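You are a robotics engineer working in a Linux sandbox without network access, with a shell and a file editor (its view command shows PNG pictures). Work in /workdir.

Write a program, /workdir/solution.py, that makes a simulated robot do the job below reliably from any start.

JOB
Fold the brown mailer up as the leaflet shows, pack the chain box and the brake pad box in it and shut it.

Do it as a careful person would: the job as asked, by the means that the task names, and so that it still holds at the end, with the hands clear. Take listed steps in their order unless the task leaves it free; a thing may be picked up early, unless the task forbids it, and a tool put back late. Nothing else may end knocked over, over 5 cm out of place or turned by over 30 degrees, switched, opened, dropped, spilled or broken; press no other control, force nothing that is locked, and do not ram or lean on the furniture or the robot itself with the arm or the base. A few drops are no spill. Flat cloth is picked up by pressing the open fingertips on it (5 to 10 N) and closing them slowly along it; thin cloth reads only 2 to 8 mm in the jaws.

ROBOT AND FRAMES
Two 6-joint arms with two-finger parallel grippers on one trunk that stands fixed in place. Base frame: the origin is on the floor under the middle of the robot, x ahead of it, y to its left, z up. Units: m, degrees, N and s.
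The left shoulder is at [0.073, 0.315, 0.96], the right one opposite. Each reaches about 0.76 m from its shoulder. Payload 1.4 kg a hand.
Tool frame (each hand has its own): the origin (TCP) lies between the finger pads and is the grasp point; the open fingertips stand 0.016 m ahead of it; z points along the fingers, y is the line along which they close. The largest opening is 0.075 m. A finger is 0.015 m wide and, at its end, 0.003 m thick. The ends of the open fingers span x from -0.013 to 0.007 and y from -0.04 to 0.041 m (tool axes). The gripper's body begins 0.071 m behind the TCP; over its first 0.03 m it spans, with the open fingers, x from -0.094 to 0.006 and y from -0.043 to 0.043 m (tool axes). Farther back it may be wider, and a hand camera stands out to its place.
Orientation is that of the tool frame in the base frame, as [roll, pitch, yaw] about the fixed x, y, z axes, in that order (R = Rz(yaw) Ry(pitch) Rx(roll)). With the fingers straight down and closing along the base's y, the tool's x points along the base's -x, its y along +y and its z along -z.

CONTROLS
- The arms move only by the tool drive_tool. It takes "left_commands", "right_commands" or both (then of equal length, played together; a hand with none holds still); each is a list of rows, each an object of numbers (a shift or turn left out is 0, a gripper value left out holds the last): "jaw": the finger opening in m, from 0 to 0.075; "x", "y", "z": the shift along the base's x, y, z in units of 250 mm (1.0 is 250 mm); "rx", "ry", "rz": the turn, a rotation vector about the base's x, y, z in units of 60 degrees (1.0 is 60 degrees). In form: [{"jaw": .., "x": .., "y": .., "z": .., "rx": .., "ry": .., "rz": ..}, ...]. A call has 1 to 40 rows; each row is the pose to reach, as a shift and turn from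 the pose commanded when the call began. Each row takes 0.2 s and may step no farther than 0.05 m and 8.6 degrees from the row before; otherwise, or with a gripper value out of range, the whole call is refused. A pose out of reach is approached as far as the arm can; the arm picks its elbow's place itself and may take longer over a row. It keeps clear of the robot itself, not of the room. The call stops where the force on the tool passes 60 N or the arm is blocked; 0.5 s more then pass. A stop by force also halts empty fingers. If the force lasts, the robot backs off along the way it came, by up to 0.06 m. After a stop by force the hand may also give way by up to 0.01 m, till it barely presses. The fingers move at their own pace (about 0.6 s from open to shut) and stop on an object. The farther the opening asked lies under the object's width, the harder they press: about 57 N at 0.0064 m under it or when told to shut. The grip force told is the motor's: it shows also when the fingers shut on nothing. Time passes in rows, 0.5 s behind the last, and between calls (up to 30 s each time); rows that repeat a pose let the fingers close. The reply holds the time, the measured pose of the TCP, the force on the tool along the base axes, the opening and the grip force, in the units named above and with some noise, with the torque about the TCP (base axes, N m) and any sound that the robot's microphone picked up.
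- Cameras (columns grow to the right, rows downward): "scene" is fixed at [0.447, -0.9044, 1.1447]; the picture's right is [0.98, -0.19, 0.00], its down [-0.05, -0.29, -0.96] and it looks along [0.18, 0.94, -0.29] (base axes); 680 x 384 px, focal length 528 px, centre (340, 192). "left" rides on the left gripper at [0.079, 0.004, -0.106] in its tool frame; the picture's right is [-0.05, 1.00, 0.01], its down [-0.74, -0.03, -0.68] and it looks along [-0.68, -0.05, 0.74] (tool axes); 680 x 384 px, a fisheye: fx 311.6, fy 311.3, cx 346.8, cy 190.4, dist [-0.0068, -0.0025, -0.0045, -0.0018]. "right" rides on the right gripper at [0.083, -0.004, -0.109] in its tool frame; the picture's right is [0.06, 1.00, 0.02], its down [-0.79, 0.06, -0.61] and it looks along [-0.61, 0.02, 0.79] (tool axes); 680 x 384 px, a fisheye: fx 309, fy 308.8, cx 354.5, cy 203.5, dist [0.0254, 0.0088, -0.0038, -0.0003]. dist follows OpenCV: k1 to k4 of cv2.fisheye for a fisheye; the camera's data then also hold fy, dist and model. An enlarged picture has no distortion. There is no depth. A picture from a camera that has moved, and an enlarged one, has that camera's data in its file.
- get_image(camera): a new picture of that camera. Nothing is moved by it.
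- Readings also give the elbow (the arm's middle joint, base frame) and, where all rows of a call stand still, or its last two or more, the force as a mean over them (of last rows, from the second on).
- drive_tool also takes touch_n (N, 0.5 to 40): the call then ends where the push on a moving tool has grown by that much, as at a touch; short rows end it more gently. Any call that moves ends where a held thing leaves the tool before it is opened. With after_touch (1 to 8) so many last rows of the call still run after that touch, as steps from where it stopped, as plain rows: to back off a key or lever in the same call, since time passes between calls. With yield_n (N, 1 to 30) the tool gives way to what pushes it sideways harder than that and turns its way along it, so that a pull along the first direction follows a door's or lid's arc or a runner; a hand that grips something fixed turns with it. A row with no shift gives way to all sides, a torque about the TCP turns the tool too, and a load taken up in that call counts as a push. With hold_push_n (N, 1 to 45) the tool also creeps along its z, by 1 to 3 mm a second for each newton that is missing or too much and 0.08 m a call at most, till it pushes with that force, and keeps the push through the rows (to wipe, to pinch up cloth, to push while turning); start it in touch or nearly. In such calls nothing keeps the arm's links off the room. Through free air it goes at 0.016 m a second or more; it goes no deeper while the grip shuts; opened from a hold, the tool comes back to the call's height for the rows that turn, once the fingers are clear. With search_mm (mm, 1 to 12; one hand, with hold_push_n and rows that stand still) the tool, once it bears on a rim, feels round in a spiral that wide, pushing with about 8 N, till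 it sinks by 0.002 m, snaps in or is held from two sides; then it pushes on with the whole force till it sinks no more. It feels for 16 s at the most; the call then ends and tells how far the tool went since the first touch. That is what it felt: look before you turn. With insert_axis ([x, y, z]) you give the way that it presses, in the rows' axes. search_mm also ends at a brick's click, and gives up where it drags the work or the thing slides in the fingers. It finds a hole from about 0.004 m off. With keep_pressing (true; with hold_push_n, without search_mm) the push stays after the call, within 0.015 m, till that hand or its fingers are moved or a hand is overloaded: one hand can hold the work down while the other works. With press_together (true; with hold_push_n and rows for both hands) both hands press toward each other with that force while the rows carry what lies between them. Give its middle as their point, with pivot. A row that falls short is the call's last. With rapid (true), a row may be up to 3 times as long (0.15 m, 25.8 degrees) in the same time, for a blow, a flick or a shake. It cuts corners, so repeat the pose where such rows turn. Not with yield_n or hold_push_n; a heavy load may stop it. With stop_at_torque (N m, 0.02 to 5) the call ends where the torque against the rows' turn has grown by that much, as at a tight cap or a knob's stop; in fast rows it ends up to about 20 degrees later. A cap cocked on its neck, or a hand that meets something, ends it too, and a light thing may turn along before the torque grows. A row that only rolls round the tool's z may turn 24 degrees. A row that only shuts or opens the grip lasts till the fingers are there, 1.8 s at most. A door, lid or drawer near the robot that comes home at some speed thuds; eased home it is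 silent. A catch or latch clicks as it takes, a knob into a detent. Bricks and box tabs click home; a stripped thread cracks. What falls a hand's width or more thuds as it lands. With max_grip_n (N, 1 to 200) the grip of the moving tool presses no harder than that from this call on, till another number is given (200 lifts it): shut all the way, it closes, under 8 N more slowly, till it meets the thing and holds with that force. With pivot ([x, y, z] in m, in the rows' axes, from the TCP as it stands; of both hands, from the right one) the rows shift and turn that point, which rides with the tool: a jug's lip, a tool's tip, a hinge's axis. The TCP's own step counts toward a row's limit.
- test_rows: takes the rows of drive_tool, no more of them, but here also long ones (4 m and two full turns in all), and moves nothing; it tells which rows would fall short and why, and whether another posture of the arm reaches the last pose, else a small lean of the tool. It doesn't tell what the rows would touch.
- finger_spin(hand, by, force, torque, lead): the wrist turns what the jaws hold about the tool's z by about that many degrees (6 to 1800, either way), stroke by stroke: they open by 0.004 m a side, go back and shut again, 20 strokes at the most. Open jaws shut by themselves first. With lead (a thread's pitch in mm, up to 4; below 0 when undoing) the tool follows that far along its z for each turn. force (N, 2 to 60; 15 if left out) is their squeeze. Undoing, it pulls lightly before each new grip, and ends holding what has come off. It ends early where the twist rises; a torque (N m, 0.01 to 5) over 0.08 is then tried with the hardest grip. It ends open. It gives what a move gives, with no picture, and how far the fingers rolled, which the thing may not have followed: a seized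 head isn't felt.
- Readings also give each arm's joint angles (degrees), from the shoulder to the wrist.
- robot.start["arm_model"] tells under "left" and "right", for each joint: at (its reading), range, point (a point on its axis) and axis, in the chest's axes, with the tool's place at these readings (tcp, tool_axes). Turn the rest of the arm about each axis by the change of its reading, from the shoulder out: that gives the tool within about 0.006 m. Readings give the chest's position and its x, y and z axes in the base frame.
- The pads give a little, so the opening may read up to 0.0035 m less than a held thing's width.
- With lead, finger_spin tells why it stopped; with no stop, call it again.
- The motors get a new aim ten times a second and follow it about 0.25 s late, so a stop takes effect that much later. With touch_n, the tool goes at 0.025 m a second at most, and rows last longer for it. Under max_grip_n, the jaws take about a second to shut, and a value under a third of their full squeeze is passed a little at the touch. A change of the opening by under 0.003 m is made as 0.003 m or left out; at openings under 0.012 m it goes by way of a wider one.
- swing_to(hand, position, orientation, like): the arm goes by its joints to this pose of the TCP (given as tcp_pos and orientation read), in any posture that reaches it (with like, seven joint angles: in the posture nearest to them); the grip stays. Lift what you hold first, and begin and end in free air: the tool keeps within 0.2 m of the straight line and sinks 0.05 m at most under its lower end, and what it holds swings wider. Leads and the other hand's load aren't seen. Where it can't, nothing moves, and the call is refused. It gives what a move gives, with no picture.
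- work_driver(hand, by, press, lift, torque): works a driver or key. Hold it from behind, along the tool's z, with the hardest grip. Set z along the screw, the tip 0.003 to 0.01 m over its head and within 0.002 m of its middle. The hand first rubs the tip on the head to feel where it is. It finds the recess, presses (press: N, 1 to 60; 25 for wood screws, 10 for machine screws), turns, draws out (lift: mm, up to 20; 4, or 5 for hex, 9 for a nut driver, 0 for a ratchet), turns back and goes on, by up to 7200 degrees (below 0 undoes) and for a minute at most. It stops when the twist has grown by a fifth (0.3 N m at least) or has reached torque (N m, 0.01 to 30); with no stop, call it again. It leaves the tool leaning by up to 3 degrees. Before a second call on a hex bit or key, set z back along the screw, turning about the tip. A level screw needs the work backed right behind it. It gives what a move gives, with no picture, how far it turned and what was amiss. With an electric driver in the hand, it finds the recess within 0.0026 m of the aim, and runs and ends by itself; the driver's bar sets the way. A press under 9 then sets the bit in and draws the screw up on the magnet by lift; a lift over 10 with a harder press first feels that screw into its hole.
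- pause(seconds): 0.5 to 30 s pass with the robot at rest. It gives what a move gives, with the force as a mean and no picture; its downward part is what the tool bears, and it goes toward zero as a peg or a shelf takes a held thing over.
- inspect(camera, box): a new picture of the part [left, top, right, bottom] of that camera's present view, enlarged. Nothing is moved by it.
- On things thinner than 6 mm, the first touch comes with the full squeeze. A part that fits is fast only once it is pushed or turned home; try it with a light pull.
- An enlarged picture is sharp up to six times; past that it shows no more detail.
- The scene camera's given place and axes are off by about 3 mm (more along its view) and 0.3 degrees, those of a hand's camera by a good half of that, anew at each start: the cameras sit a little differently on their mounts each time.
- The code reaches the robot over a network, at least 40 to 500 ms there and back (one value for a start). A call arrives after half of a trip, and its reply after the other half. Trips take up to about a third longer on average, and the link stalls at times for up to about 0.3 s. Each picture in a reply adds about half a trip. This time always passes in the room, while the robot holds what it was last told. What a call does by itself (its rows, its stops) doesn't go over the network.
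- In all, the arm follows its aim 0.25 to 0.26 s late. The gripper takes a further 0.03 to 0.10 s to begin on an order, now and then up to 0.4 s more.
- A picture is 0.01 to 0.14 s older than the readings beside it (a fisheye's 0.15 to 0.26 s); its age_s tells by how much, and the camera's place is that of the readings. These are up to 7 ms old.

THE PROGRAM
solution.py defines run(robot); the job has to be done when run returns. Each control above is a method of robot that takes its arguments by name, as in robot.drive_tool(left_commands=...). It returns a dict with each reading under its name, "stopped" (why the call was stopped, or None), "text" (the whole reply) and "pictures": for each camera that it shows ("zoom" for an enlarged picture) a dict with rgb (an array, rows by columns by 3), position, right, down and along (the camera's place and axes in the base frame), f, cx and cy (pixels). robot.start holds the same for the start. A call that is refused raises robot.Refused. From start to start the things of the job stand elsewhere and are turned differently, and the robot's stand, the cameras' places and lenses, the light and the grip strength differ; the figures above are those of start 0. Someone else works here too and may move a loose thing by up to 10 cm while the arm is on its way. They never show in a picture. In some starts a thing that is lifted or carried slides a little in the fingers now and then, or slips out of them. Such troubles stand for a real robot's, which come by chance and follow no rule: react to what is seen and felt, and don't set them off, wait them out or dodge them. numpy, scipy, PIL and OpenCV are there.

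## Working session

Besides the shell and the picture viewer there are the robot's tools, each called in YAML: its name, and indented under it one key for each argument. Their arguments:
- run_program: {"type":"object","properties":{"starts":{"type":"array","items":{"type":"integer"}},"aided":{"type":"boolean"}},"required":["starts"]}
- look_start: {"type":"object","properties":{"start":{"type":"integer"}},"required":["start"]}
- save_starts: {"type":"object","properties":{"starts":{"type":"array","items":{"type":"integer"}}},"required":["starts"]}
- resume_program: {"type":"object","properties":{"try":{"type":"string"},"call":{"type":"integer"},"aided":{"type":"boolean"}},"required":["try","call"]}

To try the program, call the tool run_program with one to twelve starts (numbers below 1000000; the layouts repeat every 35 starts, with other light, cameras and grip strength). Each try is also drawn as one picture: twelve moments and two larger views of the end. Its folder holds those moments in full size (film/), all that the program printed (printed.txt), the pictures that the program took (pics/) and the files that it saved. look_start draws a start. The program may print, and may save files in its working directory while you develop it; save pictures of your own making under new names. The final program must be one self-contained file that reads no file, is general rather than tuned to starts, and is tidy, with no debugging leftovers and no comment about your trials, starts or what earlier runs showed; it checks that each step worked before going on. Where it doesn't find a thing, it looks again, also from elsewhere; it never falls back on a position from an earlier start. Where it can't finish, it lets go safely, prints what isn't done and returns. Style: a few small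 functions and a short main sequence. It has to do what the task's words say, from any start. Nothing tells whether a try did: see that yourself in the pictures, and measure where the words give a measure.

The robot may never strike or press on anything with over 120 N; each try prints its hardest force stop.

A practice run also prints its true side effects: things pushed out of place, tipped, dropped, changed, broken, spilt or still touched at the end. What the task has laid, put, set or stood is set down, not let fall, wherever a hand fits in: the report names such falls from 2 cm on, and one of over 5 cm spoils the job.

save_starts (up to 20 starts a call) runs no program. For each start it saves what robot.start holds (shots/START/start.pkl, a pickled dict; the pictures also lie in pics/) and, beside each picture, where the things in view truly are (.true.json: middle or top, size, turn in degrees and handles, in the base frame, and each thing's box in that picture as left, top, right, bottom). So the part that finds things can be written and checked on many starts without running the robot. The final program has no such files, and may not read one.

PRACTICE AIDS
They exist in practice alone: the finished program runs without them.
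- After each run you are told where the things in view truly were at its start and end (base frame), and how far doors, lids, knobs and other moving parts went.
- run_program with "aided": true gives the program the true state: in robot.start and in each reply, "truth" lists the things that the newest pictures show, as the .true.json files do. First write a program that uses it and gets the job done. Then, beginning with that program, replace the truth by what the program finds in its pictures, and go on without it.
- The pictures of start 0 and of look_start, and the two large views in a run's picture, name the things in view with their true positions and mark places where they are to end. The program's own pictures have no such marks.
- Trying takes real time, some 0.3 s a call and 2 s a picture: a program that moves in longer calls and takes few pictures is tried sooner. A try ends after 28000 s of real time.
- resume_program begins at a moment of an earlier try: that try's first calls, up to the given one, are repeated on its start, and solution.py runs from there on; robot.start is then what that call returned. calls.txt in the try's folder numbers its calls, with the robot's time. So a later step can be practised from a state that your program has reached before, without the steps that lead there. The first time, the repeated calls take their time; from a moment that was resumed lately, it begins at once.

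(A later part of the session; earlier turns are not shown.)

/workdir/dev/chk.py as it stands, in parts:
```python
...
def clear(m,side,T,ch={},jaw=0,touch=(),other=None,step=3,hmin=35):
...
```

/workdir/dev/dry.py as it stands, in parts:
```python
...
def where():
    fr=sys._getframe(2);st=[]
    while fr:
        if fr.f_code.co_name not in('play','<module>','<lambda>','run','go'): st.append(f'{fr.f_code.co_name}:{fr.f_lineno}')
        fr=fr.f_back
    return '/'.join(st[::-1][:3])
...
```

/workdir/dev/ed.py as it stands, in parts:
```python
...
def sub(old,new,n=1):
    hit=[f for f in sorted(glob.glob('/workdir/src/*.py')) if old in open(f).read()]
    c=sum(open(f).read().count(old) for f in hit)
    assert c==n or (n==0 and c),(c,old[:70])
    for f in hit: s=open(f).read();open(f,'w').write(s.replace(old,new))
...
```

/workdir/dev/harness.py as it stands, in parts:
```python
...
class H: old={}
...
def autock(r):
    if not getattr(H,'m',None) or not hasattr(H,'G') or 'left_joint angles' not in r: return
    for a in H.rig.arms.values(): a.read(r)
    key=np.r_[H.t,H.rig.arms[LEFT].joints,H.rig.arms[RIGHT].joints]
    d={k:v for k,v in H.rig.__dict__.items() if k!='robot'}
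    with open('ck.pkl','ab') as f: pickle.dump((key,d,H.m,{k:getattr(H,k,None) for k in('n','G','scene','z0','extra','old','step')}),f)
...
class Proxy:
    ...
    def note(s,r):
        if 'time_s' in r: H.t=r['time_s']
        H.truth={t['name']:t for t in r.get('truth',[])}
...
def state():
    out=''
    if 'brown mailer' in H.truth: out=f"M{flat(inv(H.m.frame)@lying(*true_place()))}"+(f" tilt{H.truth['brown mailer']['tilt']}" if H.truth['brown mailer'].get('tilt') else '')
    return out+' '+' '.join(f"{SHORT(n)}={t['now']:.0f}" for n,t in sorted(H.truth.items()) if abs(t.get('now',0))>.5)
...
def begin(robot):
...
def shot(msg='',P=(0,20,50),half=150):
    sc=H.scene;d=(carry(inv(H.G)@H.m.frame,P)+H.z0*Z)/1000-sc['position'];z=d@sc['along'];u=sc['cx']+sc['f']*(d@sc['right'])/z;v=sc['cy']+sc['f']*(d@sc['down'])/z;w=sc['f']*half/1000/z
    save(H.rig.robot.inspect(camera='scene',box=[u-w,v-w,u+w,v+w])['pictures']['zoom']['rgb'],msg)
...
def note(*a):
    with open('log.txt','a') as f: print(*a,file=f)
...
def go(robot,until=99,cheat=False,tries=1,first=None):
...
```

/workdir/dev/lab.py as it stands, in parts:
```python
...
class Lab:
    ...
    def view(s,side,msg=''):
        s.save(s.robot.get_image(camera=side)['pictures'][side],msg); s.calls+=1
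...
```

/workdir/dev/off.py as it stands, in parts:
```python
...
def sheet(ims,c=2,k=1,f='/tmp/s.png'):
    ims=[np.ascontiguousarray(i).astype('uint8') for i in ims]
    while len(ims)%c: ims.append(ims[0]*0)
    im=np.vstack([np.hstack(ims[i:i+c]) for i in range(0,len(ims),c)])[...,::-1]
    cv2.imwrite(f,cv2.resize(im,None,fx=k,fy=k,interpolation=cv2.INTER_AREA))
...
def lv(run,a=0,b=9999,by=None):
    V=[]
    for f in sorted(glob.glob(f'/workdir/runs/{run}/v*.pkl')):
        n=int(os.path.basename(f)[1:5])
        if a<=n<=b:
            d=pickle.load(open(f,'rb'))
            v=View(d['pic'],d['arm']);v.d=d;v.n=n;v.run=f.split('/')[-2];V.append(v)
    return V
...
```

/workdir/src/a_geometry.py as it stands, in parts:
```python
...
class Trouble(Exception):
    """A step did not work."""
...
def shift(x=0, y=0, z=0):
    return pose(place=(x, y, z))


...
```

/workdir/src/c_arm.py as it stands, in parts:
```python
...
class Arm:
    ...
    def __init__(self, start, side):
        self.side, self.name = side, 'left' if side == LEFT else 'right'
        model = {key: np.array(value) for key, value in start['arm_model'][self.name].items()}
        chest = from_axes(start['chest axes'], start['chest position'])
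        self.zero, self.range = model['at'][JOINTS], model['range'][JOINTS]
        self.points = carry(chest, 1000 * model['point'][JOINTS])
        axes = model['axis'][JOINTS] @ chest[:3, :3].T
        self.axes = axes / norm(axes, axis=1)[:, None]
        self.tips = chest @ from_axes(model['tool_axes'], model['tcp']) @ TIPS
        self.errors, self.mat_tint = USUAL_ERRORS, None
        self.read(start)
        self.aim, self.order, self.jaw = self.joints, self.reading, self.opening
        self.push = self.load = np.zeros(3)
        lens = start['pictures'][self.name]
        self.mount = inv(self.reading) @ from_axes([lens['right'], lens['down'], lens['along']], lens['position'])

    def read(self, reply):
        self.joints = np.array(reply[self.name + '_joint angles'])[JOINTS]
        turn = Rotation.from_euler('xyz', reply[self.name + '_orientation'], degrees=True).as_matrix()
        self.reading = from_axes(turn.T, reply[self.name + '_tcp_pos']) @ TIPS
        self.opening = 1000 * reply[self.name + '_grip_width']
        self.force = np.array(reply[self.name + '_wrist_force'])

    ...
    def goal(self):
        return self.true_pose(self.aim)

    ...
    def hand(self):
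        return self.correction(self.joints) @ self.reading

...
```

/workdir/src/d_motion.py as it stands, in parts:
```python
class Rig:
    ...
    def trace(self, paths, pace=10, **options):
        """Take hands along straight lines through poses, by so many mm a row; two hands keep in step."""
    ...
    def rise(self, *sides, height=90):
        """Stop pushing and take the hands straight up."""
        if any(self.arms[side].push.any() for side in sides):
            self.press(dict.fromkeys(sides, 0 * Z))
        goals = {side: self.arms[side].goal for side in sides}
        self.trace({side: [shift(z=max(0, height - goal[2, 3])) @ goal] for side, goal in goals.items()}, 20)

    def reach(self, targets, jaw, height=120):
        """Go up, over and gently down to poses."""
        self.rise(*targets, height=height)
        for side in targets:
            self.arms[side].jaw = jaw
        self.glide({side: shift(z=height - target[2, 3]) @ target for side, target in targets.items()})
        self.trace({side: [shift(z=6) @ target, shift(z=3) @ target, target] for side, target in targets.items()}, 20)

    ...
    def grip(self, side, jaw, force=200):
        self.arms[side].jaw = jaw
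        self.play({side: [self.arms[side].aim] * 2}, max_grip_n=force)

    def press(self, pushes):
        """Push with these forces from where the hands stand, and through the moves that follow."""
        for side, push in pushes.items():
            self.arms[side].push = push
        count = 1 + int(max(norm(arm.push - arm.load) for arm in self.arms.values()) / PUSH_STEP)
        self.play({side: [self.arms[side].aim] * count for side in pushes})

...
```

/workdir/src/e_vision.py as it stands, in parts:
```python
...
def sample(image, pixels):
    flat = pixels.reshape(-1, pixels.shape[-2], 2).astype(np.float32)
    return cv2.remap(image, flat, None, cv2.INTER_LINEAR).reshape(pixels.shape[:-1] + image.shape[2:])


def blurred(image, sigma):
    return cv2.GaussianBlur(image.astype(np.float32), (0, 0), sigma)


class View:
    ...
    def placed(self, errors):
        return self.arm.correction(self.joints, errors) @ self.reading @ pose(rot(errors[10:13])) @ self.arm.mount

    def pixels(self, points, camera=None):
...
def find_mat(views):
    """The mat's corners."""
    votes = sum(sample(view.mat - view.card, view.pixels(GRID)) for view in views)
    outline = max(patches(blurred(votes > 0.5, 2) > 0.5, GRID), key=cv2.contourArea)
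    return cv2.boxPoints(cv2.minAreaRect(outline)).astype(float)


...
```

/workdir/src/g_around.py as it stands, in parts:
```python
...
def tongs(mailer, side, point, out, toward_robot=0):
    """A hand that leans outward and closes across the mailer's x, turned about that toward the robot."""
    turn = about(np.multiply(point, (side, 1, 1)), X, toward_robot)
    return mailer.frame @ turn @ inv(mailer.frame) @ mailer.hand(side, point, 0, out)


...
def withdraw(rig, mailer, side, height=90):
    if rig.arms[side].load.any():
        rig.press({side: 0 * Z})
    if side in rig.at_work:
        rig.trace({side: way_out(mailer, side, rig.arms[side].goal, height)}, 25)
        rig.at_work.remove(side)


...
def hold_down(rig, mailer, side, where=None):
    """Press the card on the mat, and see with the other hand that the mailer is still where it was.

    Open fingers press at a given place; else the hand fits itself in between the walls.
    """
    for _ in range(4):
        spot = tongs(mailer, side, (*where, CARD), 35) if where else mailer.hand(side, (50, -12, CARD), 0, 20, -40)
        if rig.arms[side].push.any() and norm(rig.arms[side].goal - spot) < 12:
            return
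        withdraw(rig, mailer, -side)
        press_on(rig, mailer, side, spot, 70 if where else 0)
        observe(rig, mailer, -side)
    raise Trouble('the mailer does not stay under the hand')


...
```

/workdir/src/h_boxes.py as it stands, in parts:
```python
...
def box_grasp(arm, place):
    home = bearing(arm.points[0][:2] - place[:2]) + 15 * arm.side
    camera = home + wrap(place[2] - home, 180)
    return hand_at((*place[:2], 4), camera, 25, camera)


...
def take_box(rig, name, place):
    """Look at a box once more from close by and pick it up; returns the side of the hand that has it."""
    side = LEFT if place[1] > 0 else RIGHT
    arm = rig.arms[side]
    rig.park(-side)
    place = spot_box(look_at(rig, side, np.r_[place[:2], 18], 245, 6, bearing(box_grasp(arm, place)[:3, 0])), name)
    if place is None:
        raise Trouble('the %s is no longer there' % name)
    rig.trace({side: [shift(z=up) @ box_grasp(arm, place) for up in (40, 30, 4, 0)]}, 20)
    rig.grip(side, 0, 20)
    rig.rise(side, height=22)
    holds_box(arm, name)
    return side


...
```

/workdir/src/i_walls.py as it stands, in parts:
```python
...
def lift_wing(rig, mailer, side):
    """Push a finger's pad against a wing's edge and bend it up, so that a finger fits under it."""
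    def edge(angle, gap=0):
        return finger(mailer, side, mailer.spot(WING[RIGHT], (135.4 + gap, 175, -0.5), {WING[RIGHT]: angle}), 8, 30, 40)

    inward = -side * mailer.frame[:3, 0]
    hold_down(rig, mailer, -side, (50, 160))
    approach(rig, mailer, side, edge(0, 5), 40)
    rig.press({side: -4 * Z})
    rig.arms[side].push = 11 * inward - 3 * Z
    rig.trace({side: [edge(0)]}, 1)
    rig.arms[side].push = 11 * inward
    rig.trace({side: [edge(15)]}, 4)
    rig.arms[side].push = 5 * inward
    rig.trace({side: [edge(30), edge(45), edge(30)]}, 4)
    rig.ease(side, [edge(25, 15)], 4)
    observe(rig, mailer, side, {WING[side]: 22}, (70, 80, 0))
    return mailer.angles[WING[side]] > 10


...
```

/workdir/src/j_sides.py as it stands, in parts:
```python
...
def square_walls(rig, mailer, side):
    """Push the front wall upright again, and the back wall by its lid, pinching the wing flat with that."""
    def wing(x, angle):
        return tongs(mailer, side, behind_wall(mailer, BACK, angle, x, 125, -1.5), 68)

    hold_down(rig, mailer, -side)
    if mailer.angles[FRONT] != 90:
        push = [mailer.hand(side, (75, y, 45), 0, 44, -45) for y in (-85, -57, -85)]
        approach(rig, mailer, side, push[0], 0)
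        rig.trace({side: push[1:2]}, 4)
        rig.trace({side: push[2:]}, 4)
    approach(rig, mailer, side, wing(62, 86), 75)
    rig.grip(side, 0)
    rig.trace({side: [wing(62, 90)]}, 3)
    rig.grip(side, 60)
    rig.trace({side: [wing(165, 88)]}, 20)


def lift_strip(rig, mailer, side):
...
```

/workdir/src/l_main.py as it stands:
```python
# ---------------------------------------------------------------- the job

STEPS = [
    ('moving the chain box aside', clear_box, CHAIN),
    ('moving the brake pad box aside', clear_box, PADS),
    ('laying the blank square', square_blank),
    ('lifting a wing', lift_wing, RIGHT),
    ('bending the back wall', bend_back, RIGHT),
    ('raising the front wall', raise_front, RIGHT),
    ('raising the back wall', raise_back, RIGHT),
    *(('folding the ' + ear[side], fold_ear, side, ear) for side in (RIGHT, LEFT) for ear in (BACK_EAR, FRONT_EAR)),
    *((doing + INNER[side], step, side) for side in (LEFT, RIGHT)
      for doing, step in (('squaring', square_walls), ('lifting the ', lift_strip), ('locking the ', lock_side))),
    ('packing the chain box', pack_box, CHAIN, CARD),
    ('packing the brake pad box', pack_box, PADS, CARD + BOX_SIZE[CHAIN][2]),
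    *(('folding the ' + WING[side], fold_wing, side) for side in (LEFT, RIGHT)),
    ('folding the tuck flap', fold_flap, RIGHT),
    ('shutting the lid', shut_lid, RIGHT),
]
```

```bash
cd /workdir && cat dev/dry.py dev/off.py dev/ed.py dev/tr dev/chk.py dev/sheet.py dev/build.py; cat solution.py; ls runs | tail -8; ls runs/068_start31 | head -40
```

```text
"""python dry.py CALL : dry-run solution.py from the newest checkpoint with that call number (kinematics only)"""
import sys,os;os.chdir('/tmp');sys.path.insert(0,'/workdir/dev')
import chk,harness as h
from harness import *
if '/' in sys.argv[1]:
    r,c=sys.argv[1].split('/');k,d,H.m,hh=[e for e in stream(glob.glob(f'/workdir/runs/{r}*/ck.pkl')[0]) if e[3]['n']<=int(c)][-1]
else: f=max(glob.glob(f'/workdir/ck/*_{sys.argv[1]}_*.pkl'),key=os.path.getmtime);k,d,H.m,hh=pickle.load(open(f,'rb'))
rig=H.rig=Rig.__new__(Rig);rig.__dict__.update(d);H.n=hh['n'];H.truth={};H.extra=hh['extra']
H.t=0
for a in rig.arms.values():
    if not hasattr(a,'push'): a.push=a.load=np.zeros(3)
if len(sys.argv)>2: H.m.place=np.array(eval(sys.argv[2]),float)
seen={};chk.ARMS.update(rig.arms)
def where():
    fr=sys._getframe(2);st=[]
    while fr:
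        if fr.f_code.co_name not in('play','<module>','<lambda>','run','go'): st.append(f'{fr.f_code.co_name}:{fr.f_lineno}')
        fr=fr.f_back
    return '/'.join(st[::-1][:3])
_step=Arm.step_to
def step_to(a,aim):
    _step(a,aim);a.joints=aim;a.reading=shift(*.8*a.load)@a.chain(aim)[0];a.opening=max(a.jaw,getattr(H,'held',0))
    T=a.correction(aim)@a.order;P=carry(T,chk.BODY[::3]);o=rig.arms[-a.side]
    vals={'platform':np.maximum(P[:,0]-172,P[:,2]-118).min()-8,'mat':carry(a.goal,np.vstack([chk.hand_pts(a.jaw),chk.BODY[::3]]))[:,2].min()-6,'arms':chk.gap(T,o.correction(o.aim)@o.order)-50 if norm(T[:3,3]-o.goal[:3,3])<330 else 99,
          'J3':aim[2]-60,'limit':min((aim-a.range[:,0]).min(),(a.range[:,1]-aim).min())-8}
    fr=sys._getframe(1);names=set()
    while fr: names.add(fr.f_code.co_name);fr=fr.f_back
    free=names&{'approach','withdraw','glide','rise','reach'}
    if norm(a.goal[:2,3]-H.m.place[:2])<330:
        F=H.m.folds();W=np.vstack([carry(H.m.frame@F[n],P[::5]) for n,P in chk.PTS.items()]);N=np.concatenate([[n]*len(P[::5]) for n,P in chk.PTS.items()])
        for k,d in chk.arm_sdf(a.side,a.goal,aim,W,a.opening)[0].items():
            if k=='fing':
                if not free: continue
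                d=np.where(carry(inv(a.goal),W)[:,2]>-12,99,d)
            vals[chk.SHORT(N[d.argmin()])+':'+k]=d.min()-1.5-6
    for n,v in vals.items():
        if v<0: key=(where(),a.name,n);seen[key]=min(v,seen.get(key,0))
Arm.step_to=step_to
def call(s,*a,**k): H.n+=1;s.clicks+=2*(sys._getframe(3).f_code.co_name=='seat_tabs');return dict(stopped=None,text='')
Rig.call=call
h.begin=lambda r:(rig,H.m)
for n in('tab','zoom','shot','mark','peek','sync','log'): setattr(h,n,lambda *a,**k:None)
Rig.look=lambda s,side:None
h.fit_mailer=lambda m,*a:(m,0);h.holds_box=h.autock=lambda *a:None;h.note=lambda *a:"trouble" in a[0] and print(*a);h.search_blank=lambda v:H.m.place;H.last=None
BOX=eval(os.environ.get('BOX','((400,380,80),(400,-350,90))'))
h.spot_box=lambda v,name,floor=0:H.m.place if floor else np.array(BOX[name!=CHAIN],float)
h.sync=h.shot=lambda *a:None
for k,v in dict(at_work=set(),clicks=0).items(): rig.__dict__.setdefault(k,v)
if not hasattr(H.m,'mat'): H.m.mat=np.array([(280,-300),(280,300),(780,300),(780,-300.)])
H.step=hh.get('step');H.held=8
g={};exec(compile(open('/workdir/solution.py').read(),'solution.py','exec'),g)
try: g['run'](None)
finally:
    out={}
    for (w,a,n),v in seen.items():
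        if v<-float(os.environ.get("THR",3)): d=out.setdefault(w.split("/")[0]+" "+a[0],{});d[n]=min(round(v),d.get(n,0))
    for k,d in out.items(): print(k,*[f"{n}{v}" for n,v in d.items()])
    print('calls',H.n)
import sys,pickle,time,glob,os;sys.path.insert(0,'/workdir/dev');import build;build.load(globals())
np.set_printoptions(precision=2,suppress=True,linewidth=220)
def load_views(run,arms=None,pat='v*'):
    st=int(run.split('start')[1])
    if arms is None:
        s=pickle.load(open(f'/workdir/shots/{st%35}/start.pkl','rb'));arms={k:Arm(s,k) for k in (LEFT,RIGHT)}
    V=[]
    for f in sorted(glob.glob(f'/workdir/runs/{run}/{pat}.pkl')):
        d=pickle.load(open(f,'rb'));a=arms[d['side']];p=d['pic'];a.joints=d['hands'][d['side']][2]
        a.reading=d.get('reading',from_axes([p['right'],p['down'],p['along']],p['position'])@inv(a.mount))
        v=View(p,a);v.d=d;v.n=int(os.path.basename(f)[1:5]);V.append(v)
    return arms,V
def sheet(ims,c=2,k=1,f='/tmp/s.png'):
    ims=[np.ascontiguousarray(i).astype('uint8') for i in ims]
    while len(ims)%c: ims.append(ims[0]*0)
    im=np.vstack([np.hstack(ims[i:i+c]) for i in range(0,len(ims),c)])[...,::-1]
    cv2.imwrite(f,cv2.resize(im,None,fx=k,fy=k,interpolation=cv2.INTER_AREA))
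def dots(im,u,col=(255,0,0),r=1):
    im=np.ascontiguousarray(im).copy()
    for p in u:
        if abs(p).max()<3000: cv2.circle(im,tuple(np.round(p).astype(int).tolist()),r,col,-1)
    return im
import json
def truth(s):
    T={}
    for f in glob.glob(f'/workdir/shots/{s}/pics/*.true.json'):
        d=json.load(open(f))
        for t in (d if isinstance(d,list) else d.get('things',d)): T[t['name']]=t
    return T
def lv(run,a=0,b=9999,by=None):
    V=[]
    for f in sorted(glob.glob(f'/workdir/runs/{run}/v*.pkl')):
        n=int(os.path.basename(f)[1:5])
        if a<=n<=b:
            d=pickle.load(open(f,'rb'))
            v=View(d['pic'],d['arm']);v.d=d;v.n=n;v.run=f.split('/')[-2];V.append(v)
    return V
def tplace(v,name='brown mailer'):
    t=v.d['truth'].get(name)
    if t: T=v.d['G']@lying(*1000*np.array(t['centre'][:2]),t['yaw']);return np.r_[T[:2,3],bearing(T[:,0])]
def label(im,t): im=np.ascontiguousarray(im).astype('uint8');cv2.putText(im,str(t),(5,22),0,.7,(255,255,0),2);return im
def overlay(v,m):
    F=m.folds();sil=silhouette(v,[f for n,s in SLABS.items() for f in carry(m.frame@F[n],s)]);known,card=v.against(m.mat)
    d=known*sil-card;im=cv2.resize(v.picture['rgb'],None,fx=.5,fy=.5)*(.25+.6*known[...,None]);im[d>.5]=(255,0,0);im[d<-.5]=(0,0,255)
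    return cv2.resize(im.clip(0,255),None,fx=2,fy=2,interpolation=0)
import glob
def sub(old,new,n=1):
    hit=[f for f in sorted(glob.glob('/workdir/src/*.py')) if old in open(f).read()]
    c=sum(open(f).read().count(old) for f in hit)
    assert c==n or (n==0 and c),(c,old[:70])
    for f in hit: s=open(f).read();open(f,'w').write(s.replace(old,new))
def put(name,new):
    """replace a top-level function"""
    import re
    for f in sorted(glob.glob('/workdir/src/*.py')):
        s=open(f).read();k=re.search(r'^def '+name+r'\(.*?(?=^\S|\Z)',s,re.S|re.M)
        if k: open(f,'w').write(s[:k.start()]+(new.strip('\n')+'\n\n\n' if new else '')+s[k.end():]);return
    raise KeyError(name)
#!/bin/bash
# tr [first last] : trace lines of the newest run that changed something
d=$(ls -d /workdir/runs/* | tail -1); [ -n "$3" ] && d=/workdir/runs/$3
cut -d' ' -f1,3- $d/trace.txt | grep -v '^#[0-9]* | $' | awk -v a=${1:-0} -v b=${2:-99999} '{n=substr($1,2)+0; if(n>=a&&n<=b)print}'
from off import *
np.set_printoptions(precision=0)
SHORT=lambda n:''.join(w[0] for w in n.split()) if n!='floor' else 'fl'
s0=pickle.load(open('/workdir/shots/0/start.pkl','rb'));ARMS={k:Arm(s0,k) for k in (LEFT,RIGHT)}
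def box(P,lo,hi):
    d=np.maximum(np.stack(lo,-1)-P,P-np.stack(hi,-1));return norm(np.maximum(d,0),axis=-1)+np.minimum(d.max(-1),0)
def hand_sdf(P,jaw):
    """P in tip frame; returns dict part->distance"""
    x,y,h=P[:,0],abs(P[:,1]),-P[:,2];Q=np.c_[x,y,h];o=np.ones(len(P))
    t=np.interp(h,[0,28,66,80],[2.5,6.7,21,21]);x0=np.interp(h,[0,62,75],[-5.5,-56,-89]);x1=np.interp(h,[0,80],[5.5,11])
    D={'fing':box(Q,[x0,o*jaw/2,0*o],[x1,jaw/2+t,80*o]),'body':box(Q,[-95.5,-50,80],[5,43,115])}
    d=np.c_[np.hypot(x+45.5,y)-31,abs(h-170)-55];D['wrist']=norm(np.maximum(d,0),axis=1)+np.minimum(d.max(1),0)
    D['cam']=np.minimum(box(Q,[-20,-9,128],[85,6,140]),norm(Q-(88,0,132),axis=1)-24)
    return D
_g=np.stack(np.meshgrid(np.arange(-230,231,3.),np.arange(-120,280,3.)),-1).reshape(-1,2)
PTS={}
for n,p in PANELS.items():
    e=np.vstack([a+r*np.linspace(0,1,40)[:,None] for a,r,_ in zip(*sides_of(p[3]))]);q=np.vstack([_g[outside(p[3],_g)<0],e]);PTS[n]=np.c_[q,np.full(len(q),1.5)]
def hand_pts(jaw): return np.array([(x,y*sg,-h) for sg in(1,-1) for x,y,h in[(11,jaw/2+21,66),(-56,jaw/2+21,62),(-89,jaw/2+21,75),(-95,43,80),(5,43,80),(88,20,132),(110,0,132),(88,0,110),(-45,31,220),(-76,0,220)]])
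def check(m,side,T,ch={},jaw=0,label='',thr=10):
    q,mg=ARMS[side].solve(T);F=m.folds(ch);o=[]
    for n,P in PTS.items():
        Q=carry(inv(T)@m.frame@F[n],P);D=hand_sdf(Q,jaw);k=min(D,key=lambda k:D[k].min());d=D[k].min()-1.5
        if d<thr: o.append(f'{SHORT(n)}:{k}{d:.0f}'+(f'@{-Q[D[k].argmin(),2]:.0f}' if k=='fing' else ''))
    low=carry(T,hand_pts(jaw));pts=ARMS[side].chain(q)[1]
    print(f'{label:8s} m{mg:4.0f} q{q} low{low[:,2].min():4.0f} j4z{pts[3,2]-740:4.0f} x{low[:,0].min():4.0f}',*o)
_c=np.stack(np.meshgrid(np.arange(-100,116,5.),np.arange(-55,56,5.),-np.arange(78,230,5.)),-1).reshape(-1,3)
_D=hand_sdf(_c,0);BODY=_c[np.minimum(np.minimum(_D['body'],_D['wrist']),_D['cam'])<1]
def wound(side,T,F):
    a=ARMS[side];q=a.solve(T)[0];h,p,ax=a.chain(q);return a.true_pose(q+GIVE*(np.cross(ax,h[:3,3]-p)@F)/1000)
def gap(A,B):
    D=hand_sdf(carry(inv(A)@B,BODY),0);return min(D[k].min() for k in('body','wrist','cam'))
def cyl(P,a,b,r):
    u=(b-a)/norm(b-a);t=(P-(a+b)/2)@u;d=np.c_[norm(P-(a+b)/2-t[:,None]*u,axis=1)-r,abs(t)-norm(b-a)/2];return norm(np.maximum(d,0),axis=1)+np.minimum(d.max(1),0)
def arm_sdf(side,T,q,W,jaw):
    a=ARMS[side];h,p,ax=a.chain(q+a.slack(q,a.errors));p=carry(T@inv(h),p);c=carry(T,(-45.5,0,-182.3));u=(p[4]-c)/norm(p[4]-c)
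    D=hand_sdf(carry(inv(T),W),jaw);D['j5']=cyl(W,c+30*u,c+100*u,32);D['fore']=np.minimum(cyl(W,p[2],p[3],38),norm(W-p[3],axis=1)-45)
    return D,c+85*u
def clear(m,side,T,ch={},jaw=0,touch=(),other=None,step=3,hmin=35):
    q,mg=ARMS[side].solve(T);F=m.folds(ch);o={'lim':mg,'J3':q[2]-55}
    names=np.concatenate([[n]*len(P[::step]) for n,P in PTS.items()]);W=np.vstack([carry(m.frame@F[n],P[::step]) for n,P in PTS.items()])
    D,j5=arm_sdf(side,T,q,W,jaw);h=-carry(inv(T),W)[:,2]
    D['fing']=np.where(np.isin(names,touch)&(h<hmin),99,D['fing']+8*np.isin(names,touch))
    for k,d in D.items(): o[SHORT(names[d.argmin()])+':'+k]=d.min()-1.5
    P=carry(T,np.vstack([hand_pts(jaw),BODY[::11]]));o['mat']=min(P[:,2].min(),j5[2]-35);o['plat']=np.maximum(P[:,0]-172,P[:,2]-118).min()
    if other is not None: o['arms']=gap(T,other)-45
    return o
def show(o,thr=14): return ' '.join(f'{k}{v:.0f}' for k,v in sorted(o.items(),key=lambda e:e[1]) if v<thr)
def best(m,side,make,grid,ch={},jaw=0,touch=(),other=None,top=4,label='',**kw):
    R=[]
    for g in grid:
        T=make(*g)
        if ARMS[side].solve(T)[1]<3: continue
        o=clear(m,side,T,ch,jaw,touch,other,**kw);R.append((min(o.values()),g,o))
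    R.sort(key=lambda r:-r[0]);print(label,' | '.join(f"{g} {v:.0f} {show(o,v+3)}" for v,g,o in R[:top]))
BODY=BODY[::3]
import sys,glob,cv2,numpy as np,os
d=sys.argv[1] if len(sys.argv)>1 and sys.argv[1]!='-' else sorted(glob.glob('/workdir/runs/*'))[-1]
fs=sorted(glob.glob(d+'/s[0-9]*.png'))
if len(sys.argv)>2: fs=[fs[i] for i in eval('np.r_['+sys.argv[2]+']') if i<len(fs)]
ims=[cv2.imread(f) for f in fs]
c=2 if len(ims)<=4 else 3
if len(ims)>6: ims=[cv2.resize(i,None,fx=.75,fy=.75,interpolation=cv2.INTER_AREA) for i in ims]
if len(ims)>12: c=4
while len(ims)%c: ims.append(ims[0]*0)
cv2.imwrite('/tmp/s.png',np.vstack([np.hstack(ims[i:i+c]) for i in range(0,len(ims),c)])); print(d,len(fs))
import glob
def source(): return ''.join(open(f).read() for f in sorted(glob.glob('/workdir/src/*.py')))
def load(g):
    for f in sorted(glob.glob('/workdir/src/*.py')): exec(compile(open(f).read(),f,'exec'),g)
import sys;sys.path.insert(0,'/workdir/dev')
from harness import *
def run(robot): go(robot,cheat=True)
064_start1
065_start1
066_start1
067_start1
068_start0
068_start10
068_start31
068_start7
calls.txt
ck.pkl
film
film.png
log.txt
pics
printed.txt
s000.png
solution.py
trace.txt
v0006.pkl
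v0009.pkl
v0012.pkl
v0015.pkl
v0018.pkl
v0021.pkl
v0024.pkl
v0027.pkl
v0030.pkl
v0033.pkl
v0036.pkl
v0040.pkl
v0043.pkl
v0046.pkl
v0049.pkl
v0052.pkl
v0055.pkl
v0058.pkl
v0061.pkl
v0064.pkl
v0067.pkl
v0070.pkl
v0074.pkl
v0085.pkl
v0088.pkl
v0092.pkl
v0105.pkl
v0117.pkl
v0124.pkl
v0144.pkl
```

```bash
cd /workdir/dev && cat > /tmp/a.py <<'E'
from off import *
ims=[]
for r in ('068_start31','068_start0','068_start7','068_start10'):
    V=lv(r,0,70)
    a={v.arm.side:v.arm for v in V}
    for v in V:
        v.arm=a[v.arm.side];v.camera=v.placed(v.arm.errors)
    votes = sum(sample(view.mat - view.card, view.pixels(GRID)) for view in V)
    seen = sum(sample(np.ones_like(view.mat), view.pixels(GRID)) for view in V)
    rgb=sum(sample(view.rgb, view.pixels(GRID)) for view in V)/(seen[...,None]+1e-3)
    c=find_mat(V);print(r,norm(c-np.roll(c,1,0),axis=1))
    im=rgb.copy();im[votes>.5]=im[votes>.5]*.5+(0,0,127)
    im=np.ascontiguousarray(im.astype('uint8'))
    cv2.polylines(im,[np.int32(np.c_[(c[:,1]+700)/4,c[:,0]/4])],True,(255,0,0))
    ims+= [rgb,im]
sheet(ims,4)
E
PYTHONPATH=. python /tmp/a.py
```

```text
Traceback (most recent call last):
  File "/tmp/a.py", line 1, in <module>
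    from off import *
  File "/workdir/dev/off.py", line 1, in <module>
    import sys,pickle,time,glob,os;sys.path.insert(0,'/workdir/dev');import build;build.load(globals())
                                                                                  ~~~~~~~~~~^^^^^^^^^^^
  File "/workdir/dev/build.py", line 4, in load
    for f in sorted(glob.glob('/workdir/src/*.py')): exec(compile(open(f).read(),f,'exec'),g)
                                                     ~~~~^^^^^^^^^^^^^^^^^^^^^^^^^^^^^^^^^^^^
  File "/workdir/src/a_geometry.py", line 9, in <module>
    import cv2
ModuleNotFoundError: No module named 'cv2'
```

View /tmp/s.png

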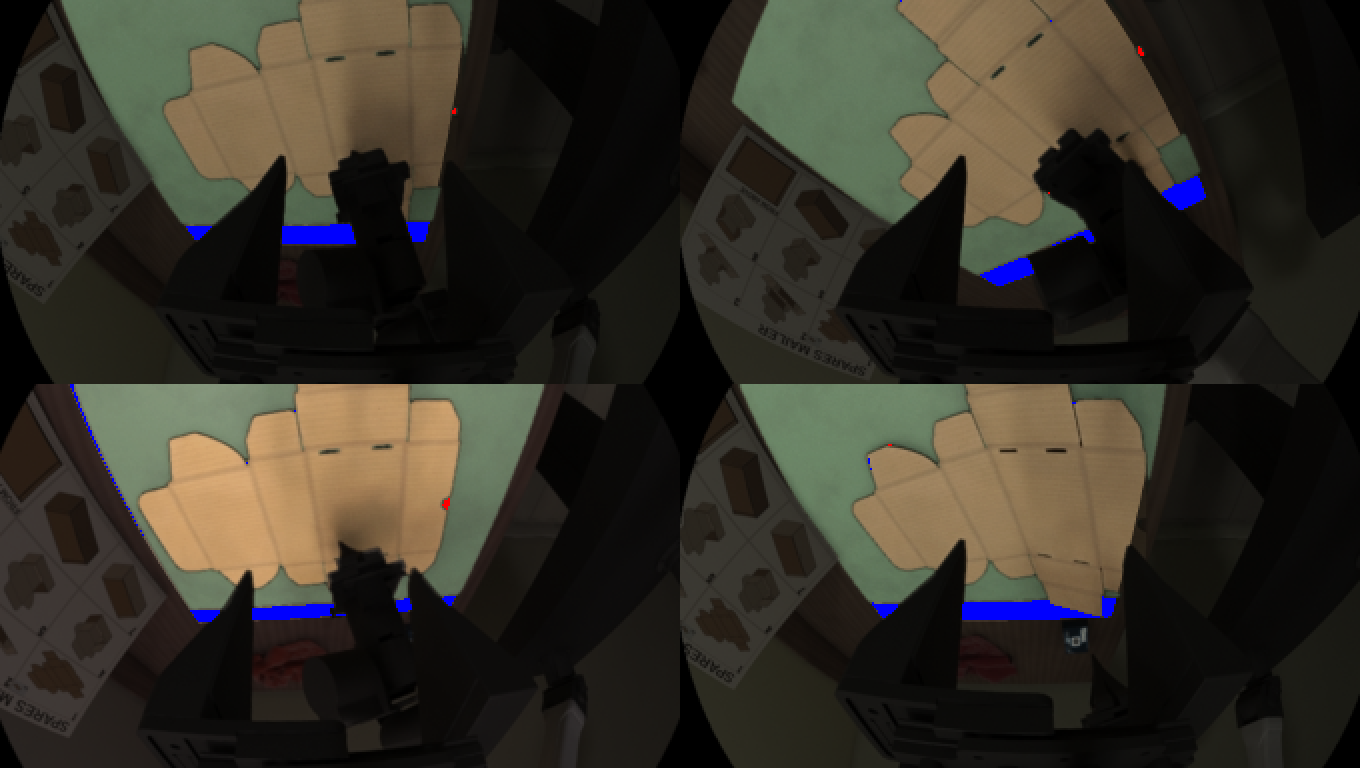

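```bash
cd /workdir/dev && python - < /tmp/a.py
```

```text
068_start31 [653.5 496.7 653.5 496.7]
068_start0 [494.1 605.9 494.1 605.9]
068_start7 [671.4 503.8 671.4 503.8]
068_start10 [492.1 594.5 492.1 594.5]
```

View /tmp/s.png

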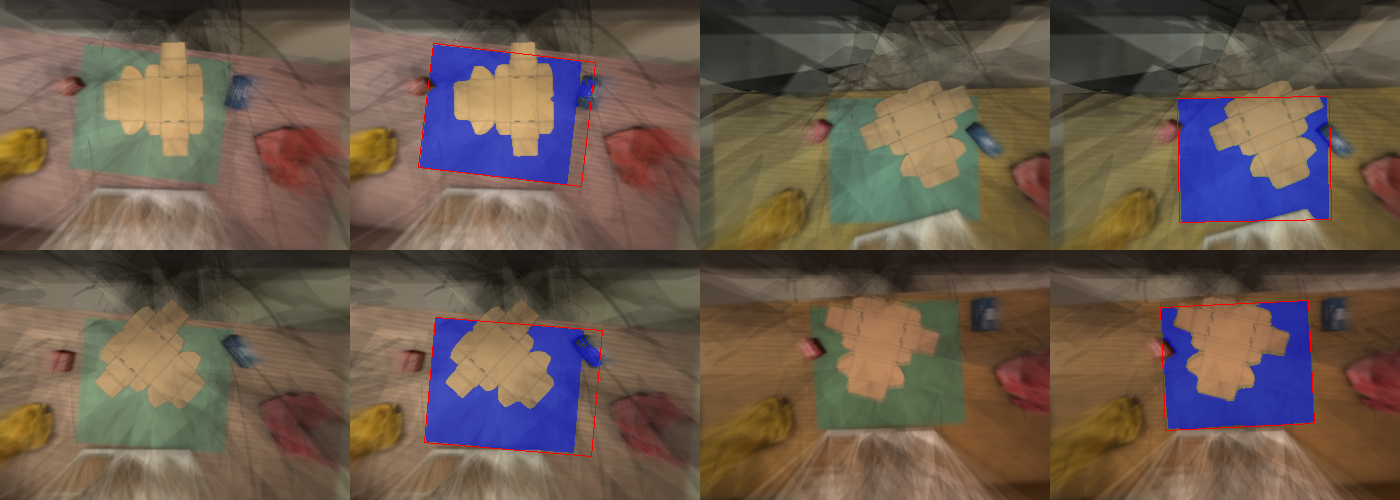

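```bash
cd /workdir/dev && python - <<'E'
from ed import *
sub("votes = sum(sample(view.mat - view.card, view.pixels(GRID)) for view in views)","votes = sum(sample(2 * view.mat - (view.rgb.max(2) > 60), view.pixels(GRID)) for view in views)")
E
python - <<'E'
from off import *
for r in ('068_start31','068_start0','068_start7','068_start10'):
    V=lv(r,0,70)
    a={v.arm.side:v.arm for v in V}
    for v in V:
        v.arm=a[v.arm.side];v.camera=v.placed(v.arm.errors)
    c=find_mat(V);print(r,norm(c-np.roll(c,1,0),axis=1),c.tolist())
E
cat ../runs/068_start10/log.txt; python dry.py 068_start31/118
```

```text
068_start31 [599.1 494.3 599.1 494.3] [[177.20867919921875, -365.5240173339844], [668.210205078125, -422.1780700683594], [736.8817749023438, 172.97531127929688], [245.8802490234375, 229.62936401367188]]
068_start0 [491.1 594.3 491.1 594.3] [[385.1396484375, 408.7650451660156], [395.2108154296875, -185.4370880126953], [886.256103515625, -177.1142578125], [876.1849365234375, 417.087890625]]
068_start7 [625.4 498.7 625.4 498.7] [[269.47467041015625, -358.8094482421875], [766.4635009765625, -399.54620361328125], [817.5526733398438, 223.74169921875], [320.5638427734375, 264.47845458984375]]
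068_start10 [491.3 592.1 491.3 592.1] [[201.91566467285156, 332.6383361816406], [229.0498809814453, -258.8876037597656], [719.797119140625, -236.37625122070312], [692.6629028320312, 355.1496887207031]]
survey 20 [ 325.3   24.7 -104. ] res [0.52, 0.56, 0.55] G [-5.7 -1.  -0. ] cpu 7
S0 @70 moving the chain box aside
  trouble the chain box is not to be seen
  trouble a place is out of reach for the left hand
FAILED S3 lifting a wing @119
calls 119
```

```bash
cd /workdir/dev && python - <<'E'
from ed import *
sub("sample(2 * view.mat - (view.rgb.max(2) > 60), view.pixels(GRID))","sample(view.mat - 0.7 * (view.rgb.max(2) > 60), view.pixels(GRID))")
sub("blurred(votes > 0.5, 2) > 0.5","blurred(votes > 0.1, 3) > 0.5")
sub("spot = tongs(mailer, side, (*where, CARD), 35) if where else mailer.hand(side, (50, -12, CARD), 0, 20, -40)",
"spot = mailer.hand(side, (*where, CARD), -where[1] / 3, 35, -where[1] / 3) if where else mailer.hand(side, (50, -12, CARD), 0, 20, -40)")
sub("hold_down(rig, mailer, -side, (50, 160))","hold_down(rig, mailer, -side, (45, 170))")
E
python - <<'E'
from off import *
for r in ('068_start31','068_start0','068_start7','068_start10'):
    V=lv(r,0,70)
    a={v.arm.side:v.arm for v in V}
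    for v in V:
        v.arm=a[v.arm.side];v.camera=v.placed(v.arm.errors)
    c=find_mat(V);print(r,norm(c-np.roll(c,1,0),axis=1))
E
python dry.py 068_start31/118
```

```text
068_start31 [591.2 491.6 591.2 491.6]
068_start0 [592. 484. 592. 484.]
068_start7 [595.4 495.2 595.4 495.2]
068_start10 [479.2 580.3 479.2 580.3]
reached S23 @496
lift_wing:13 l J3-3
bend_back:29 l J3-3
raise_front:64 l fl:fing-9
raise_back:84 r rw:body-6
raise_back:88 r rw:body-18
square_walls:26 r fw:fing-6
square_walls:26 l fw:fing-6
lock_side:93 r rw:body-8
lock_side:96 r rw:body-7 arms-6
pack_box:86 l fw:fing-6
pack_box:91 l tf:j5-5
pack_box:92 l tf:j5-5
fold_flap:33 r rw:body-12
fold_flap:35 r rw:body-9
shut_lid:59 r tf:body-16
shut_lid:69 l l:fing-14
calls 496
```

```bash
cd /workdir/dev && python - <<'E'
from ed import *
sub("""    rig.trace({side: [shift(z=up) @ box_grasp(arm, place) for up in (40, 30, 4, 0)]}, 20)
""","""    arm.pickup = box_grasp(arm, place)
    rig.trace({side: [shift(z=up) @ arm.pickup for up in (40, 30, 4, 0)]}, 20)
""")
sub("self.errors, self.mat_tint = USUAL_ERRORS, None","self.errors, self.mat_tint, self.pickup = USUAL_ERRORS, None, None")
sub("""    rig.trace({side: [wing(165, 88)]}, 20)
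""","""    rig.trace({side: [wing(165, 88)]}, 20)
    return True
""")
sub("('squaring', square_walls)","('squaring the walls for the ', square_walls)")
open('/workdir/src/l_main.py','a').write('''

def let_go(rig, mailer):
    """Set a held box back where it lay, open the fingers and take both hands clear."""
    for side, arm in rig.arms.items():
        if arm.opening > arm.jaw + 35:
            rig.reach({side: arm.pickup}, 0, max(25, arm.goal[2, 3]))
        rig.press({side: 0 * Z})
        rig.grip(side, arm.opening + 20)
        rig.rise(side)
        withdraw(rig, mailer, side)


def attempt(rig, mailer, what, step, *arguments):
    """Repeat a step until it is seen to have worked."""
    for _ in range(4):
        try:
            if step(rig, mailer, *arguments):
                return
            reason = 'it did not come out right'
        except (Trouble, rig.robot.Refused) as trouble:
            reason = trouble
            let_go(rig, mailer)
    raise Trouble('%s failed: %s' % (what, reason))
''')
s=open('harness.py').read()
i=s.index('def go(')
s=s[:i]+'''def go(robot,until=99,cheat=False,tries=2,first=None):
    rig,m=begin(robot);H.cheat=cheat
    for i in range(first if first is not None else getattr(H,'step',None) or 0,min(until,len(STEPS))):
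        what,step,*args=STEPS[i];H.step=i;autock(H.last);note(f'S{i} @{H.n} {what}');H.tries=0
        def logged(*a):
            H.tries+=1
            if H.tries>max(tries,4*(i<3)): raise StopIteration
            try: ok=step(*a)
            except (Trouble,rig.robot.Refused) as e: note(f'  trouble @{H.n}',str(e)[:150]);shot(f'S{i}');raise
            if not ok and step is not square_blank: note(f'  not done @{H.n}',m.place,state());shot(f'S{i}')
            return ok
        try: attempt(rig,m,what,logged,*args)
        except (Trouble,StopIteration) as e: print(f'FAILED S{i} {what} @{H.n}',e);return
    H.step=i+1;autock(H.last);print(f'reached S{i+1} @{H.n}')
'''
open('harness.py','w').write(s)
s=open('dry.py').read()
s=s.replace("H.t=0\n","H.t=0\nrig.robot=type('R',(),dict(Refused=KeyError))\n",1)
open('dry.py','w').write(s)
E
THR=30 python dry.py 068_start31/118
```

```text
reached S23 @496
calls 496
```

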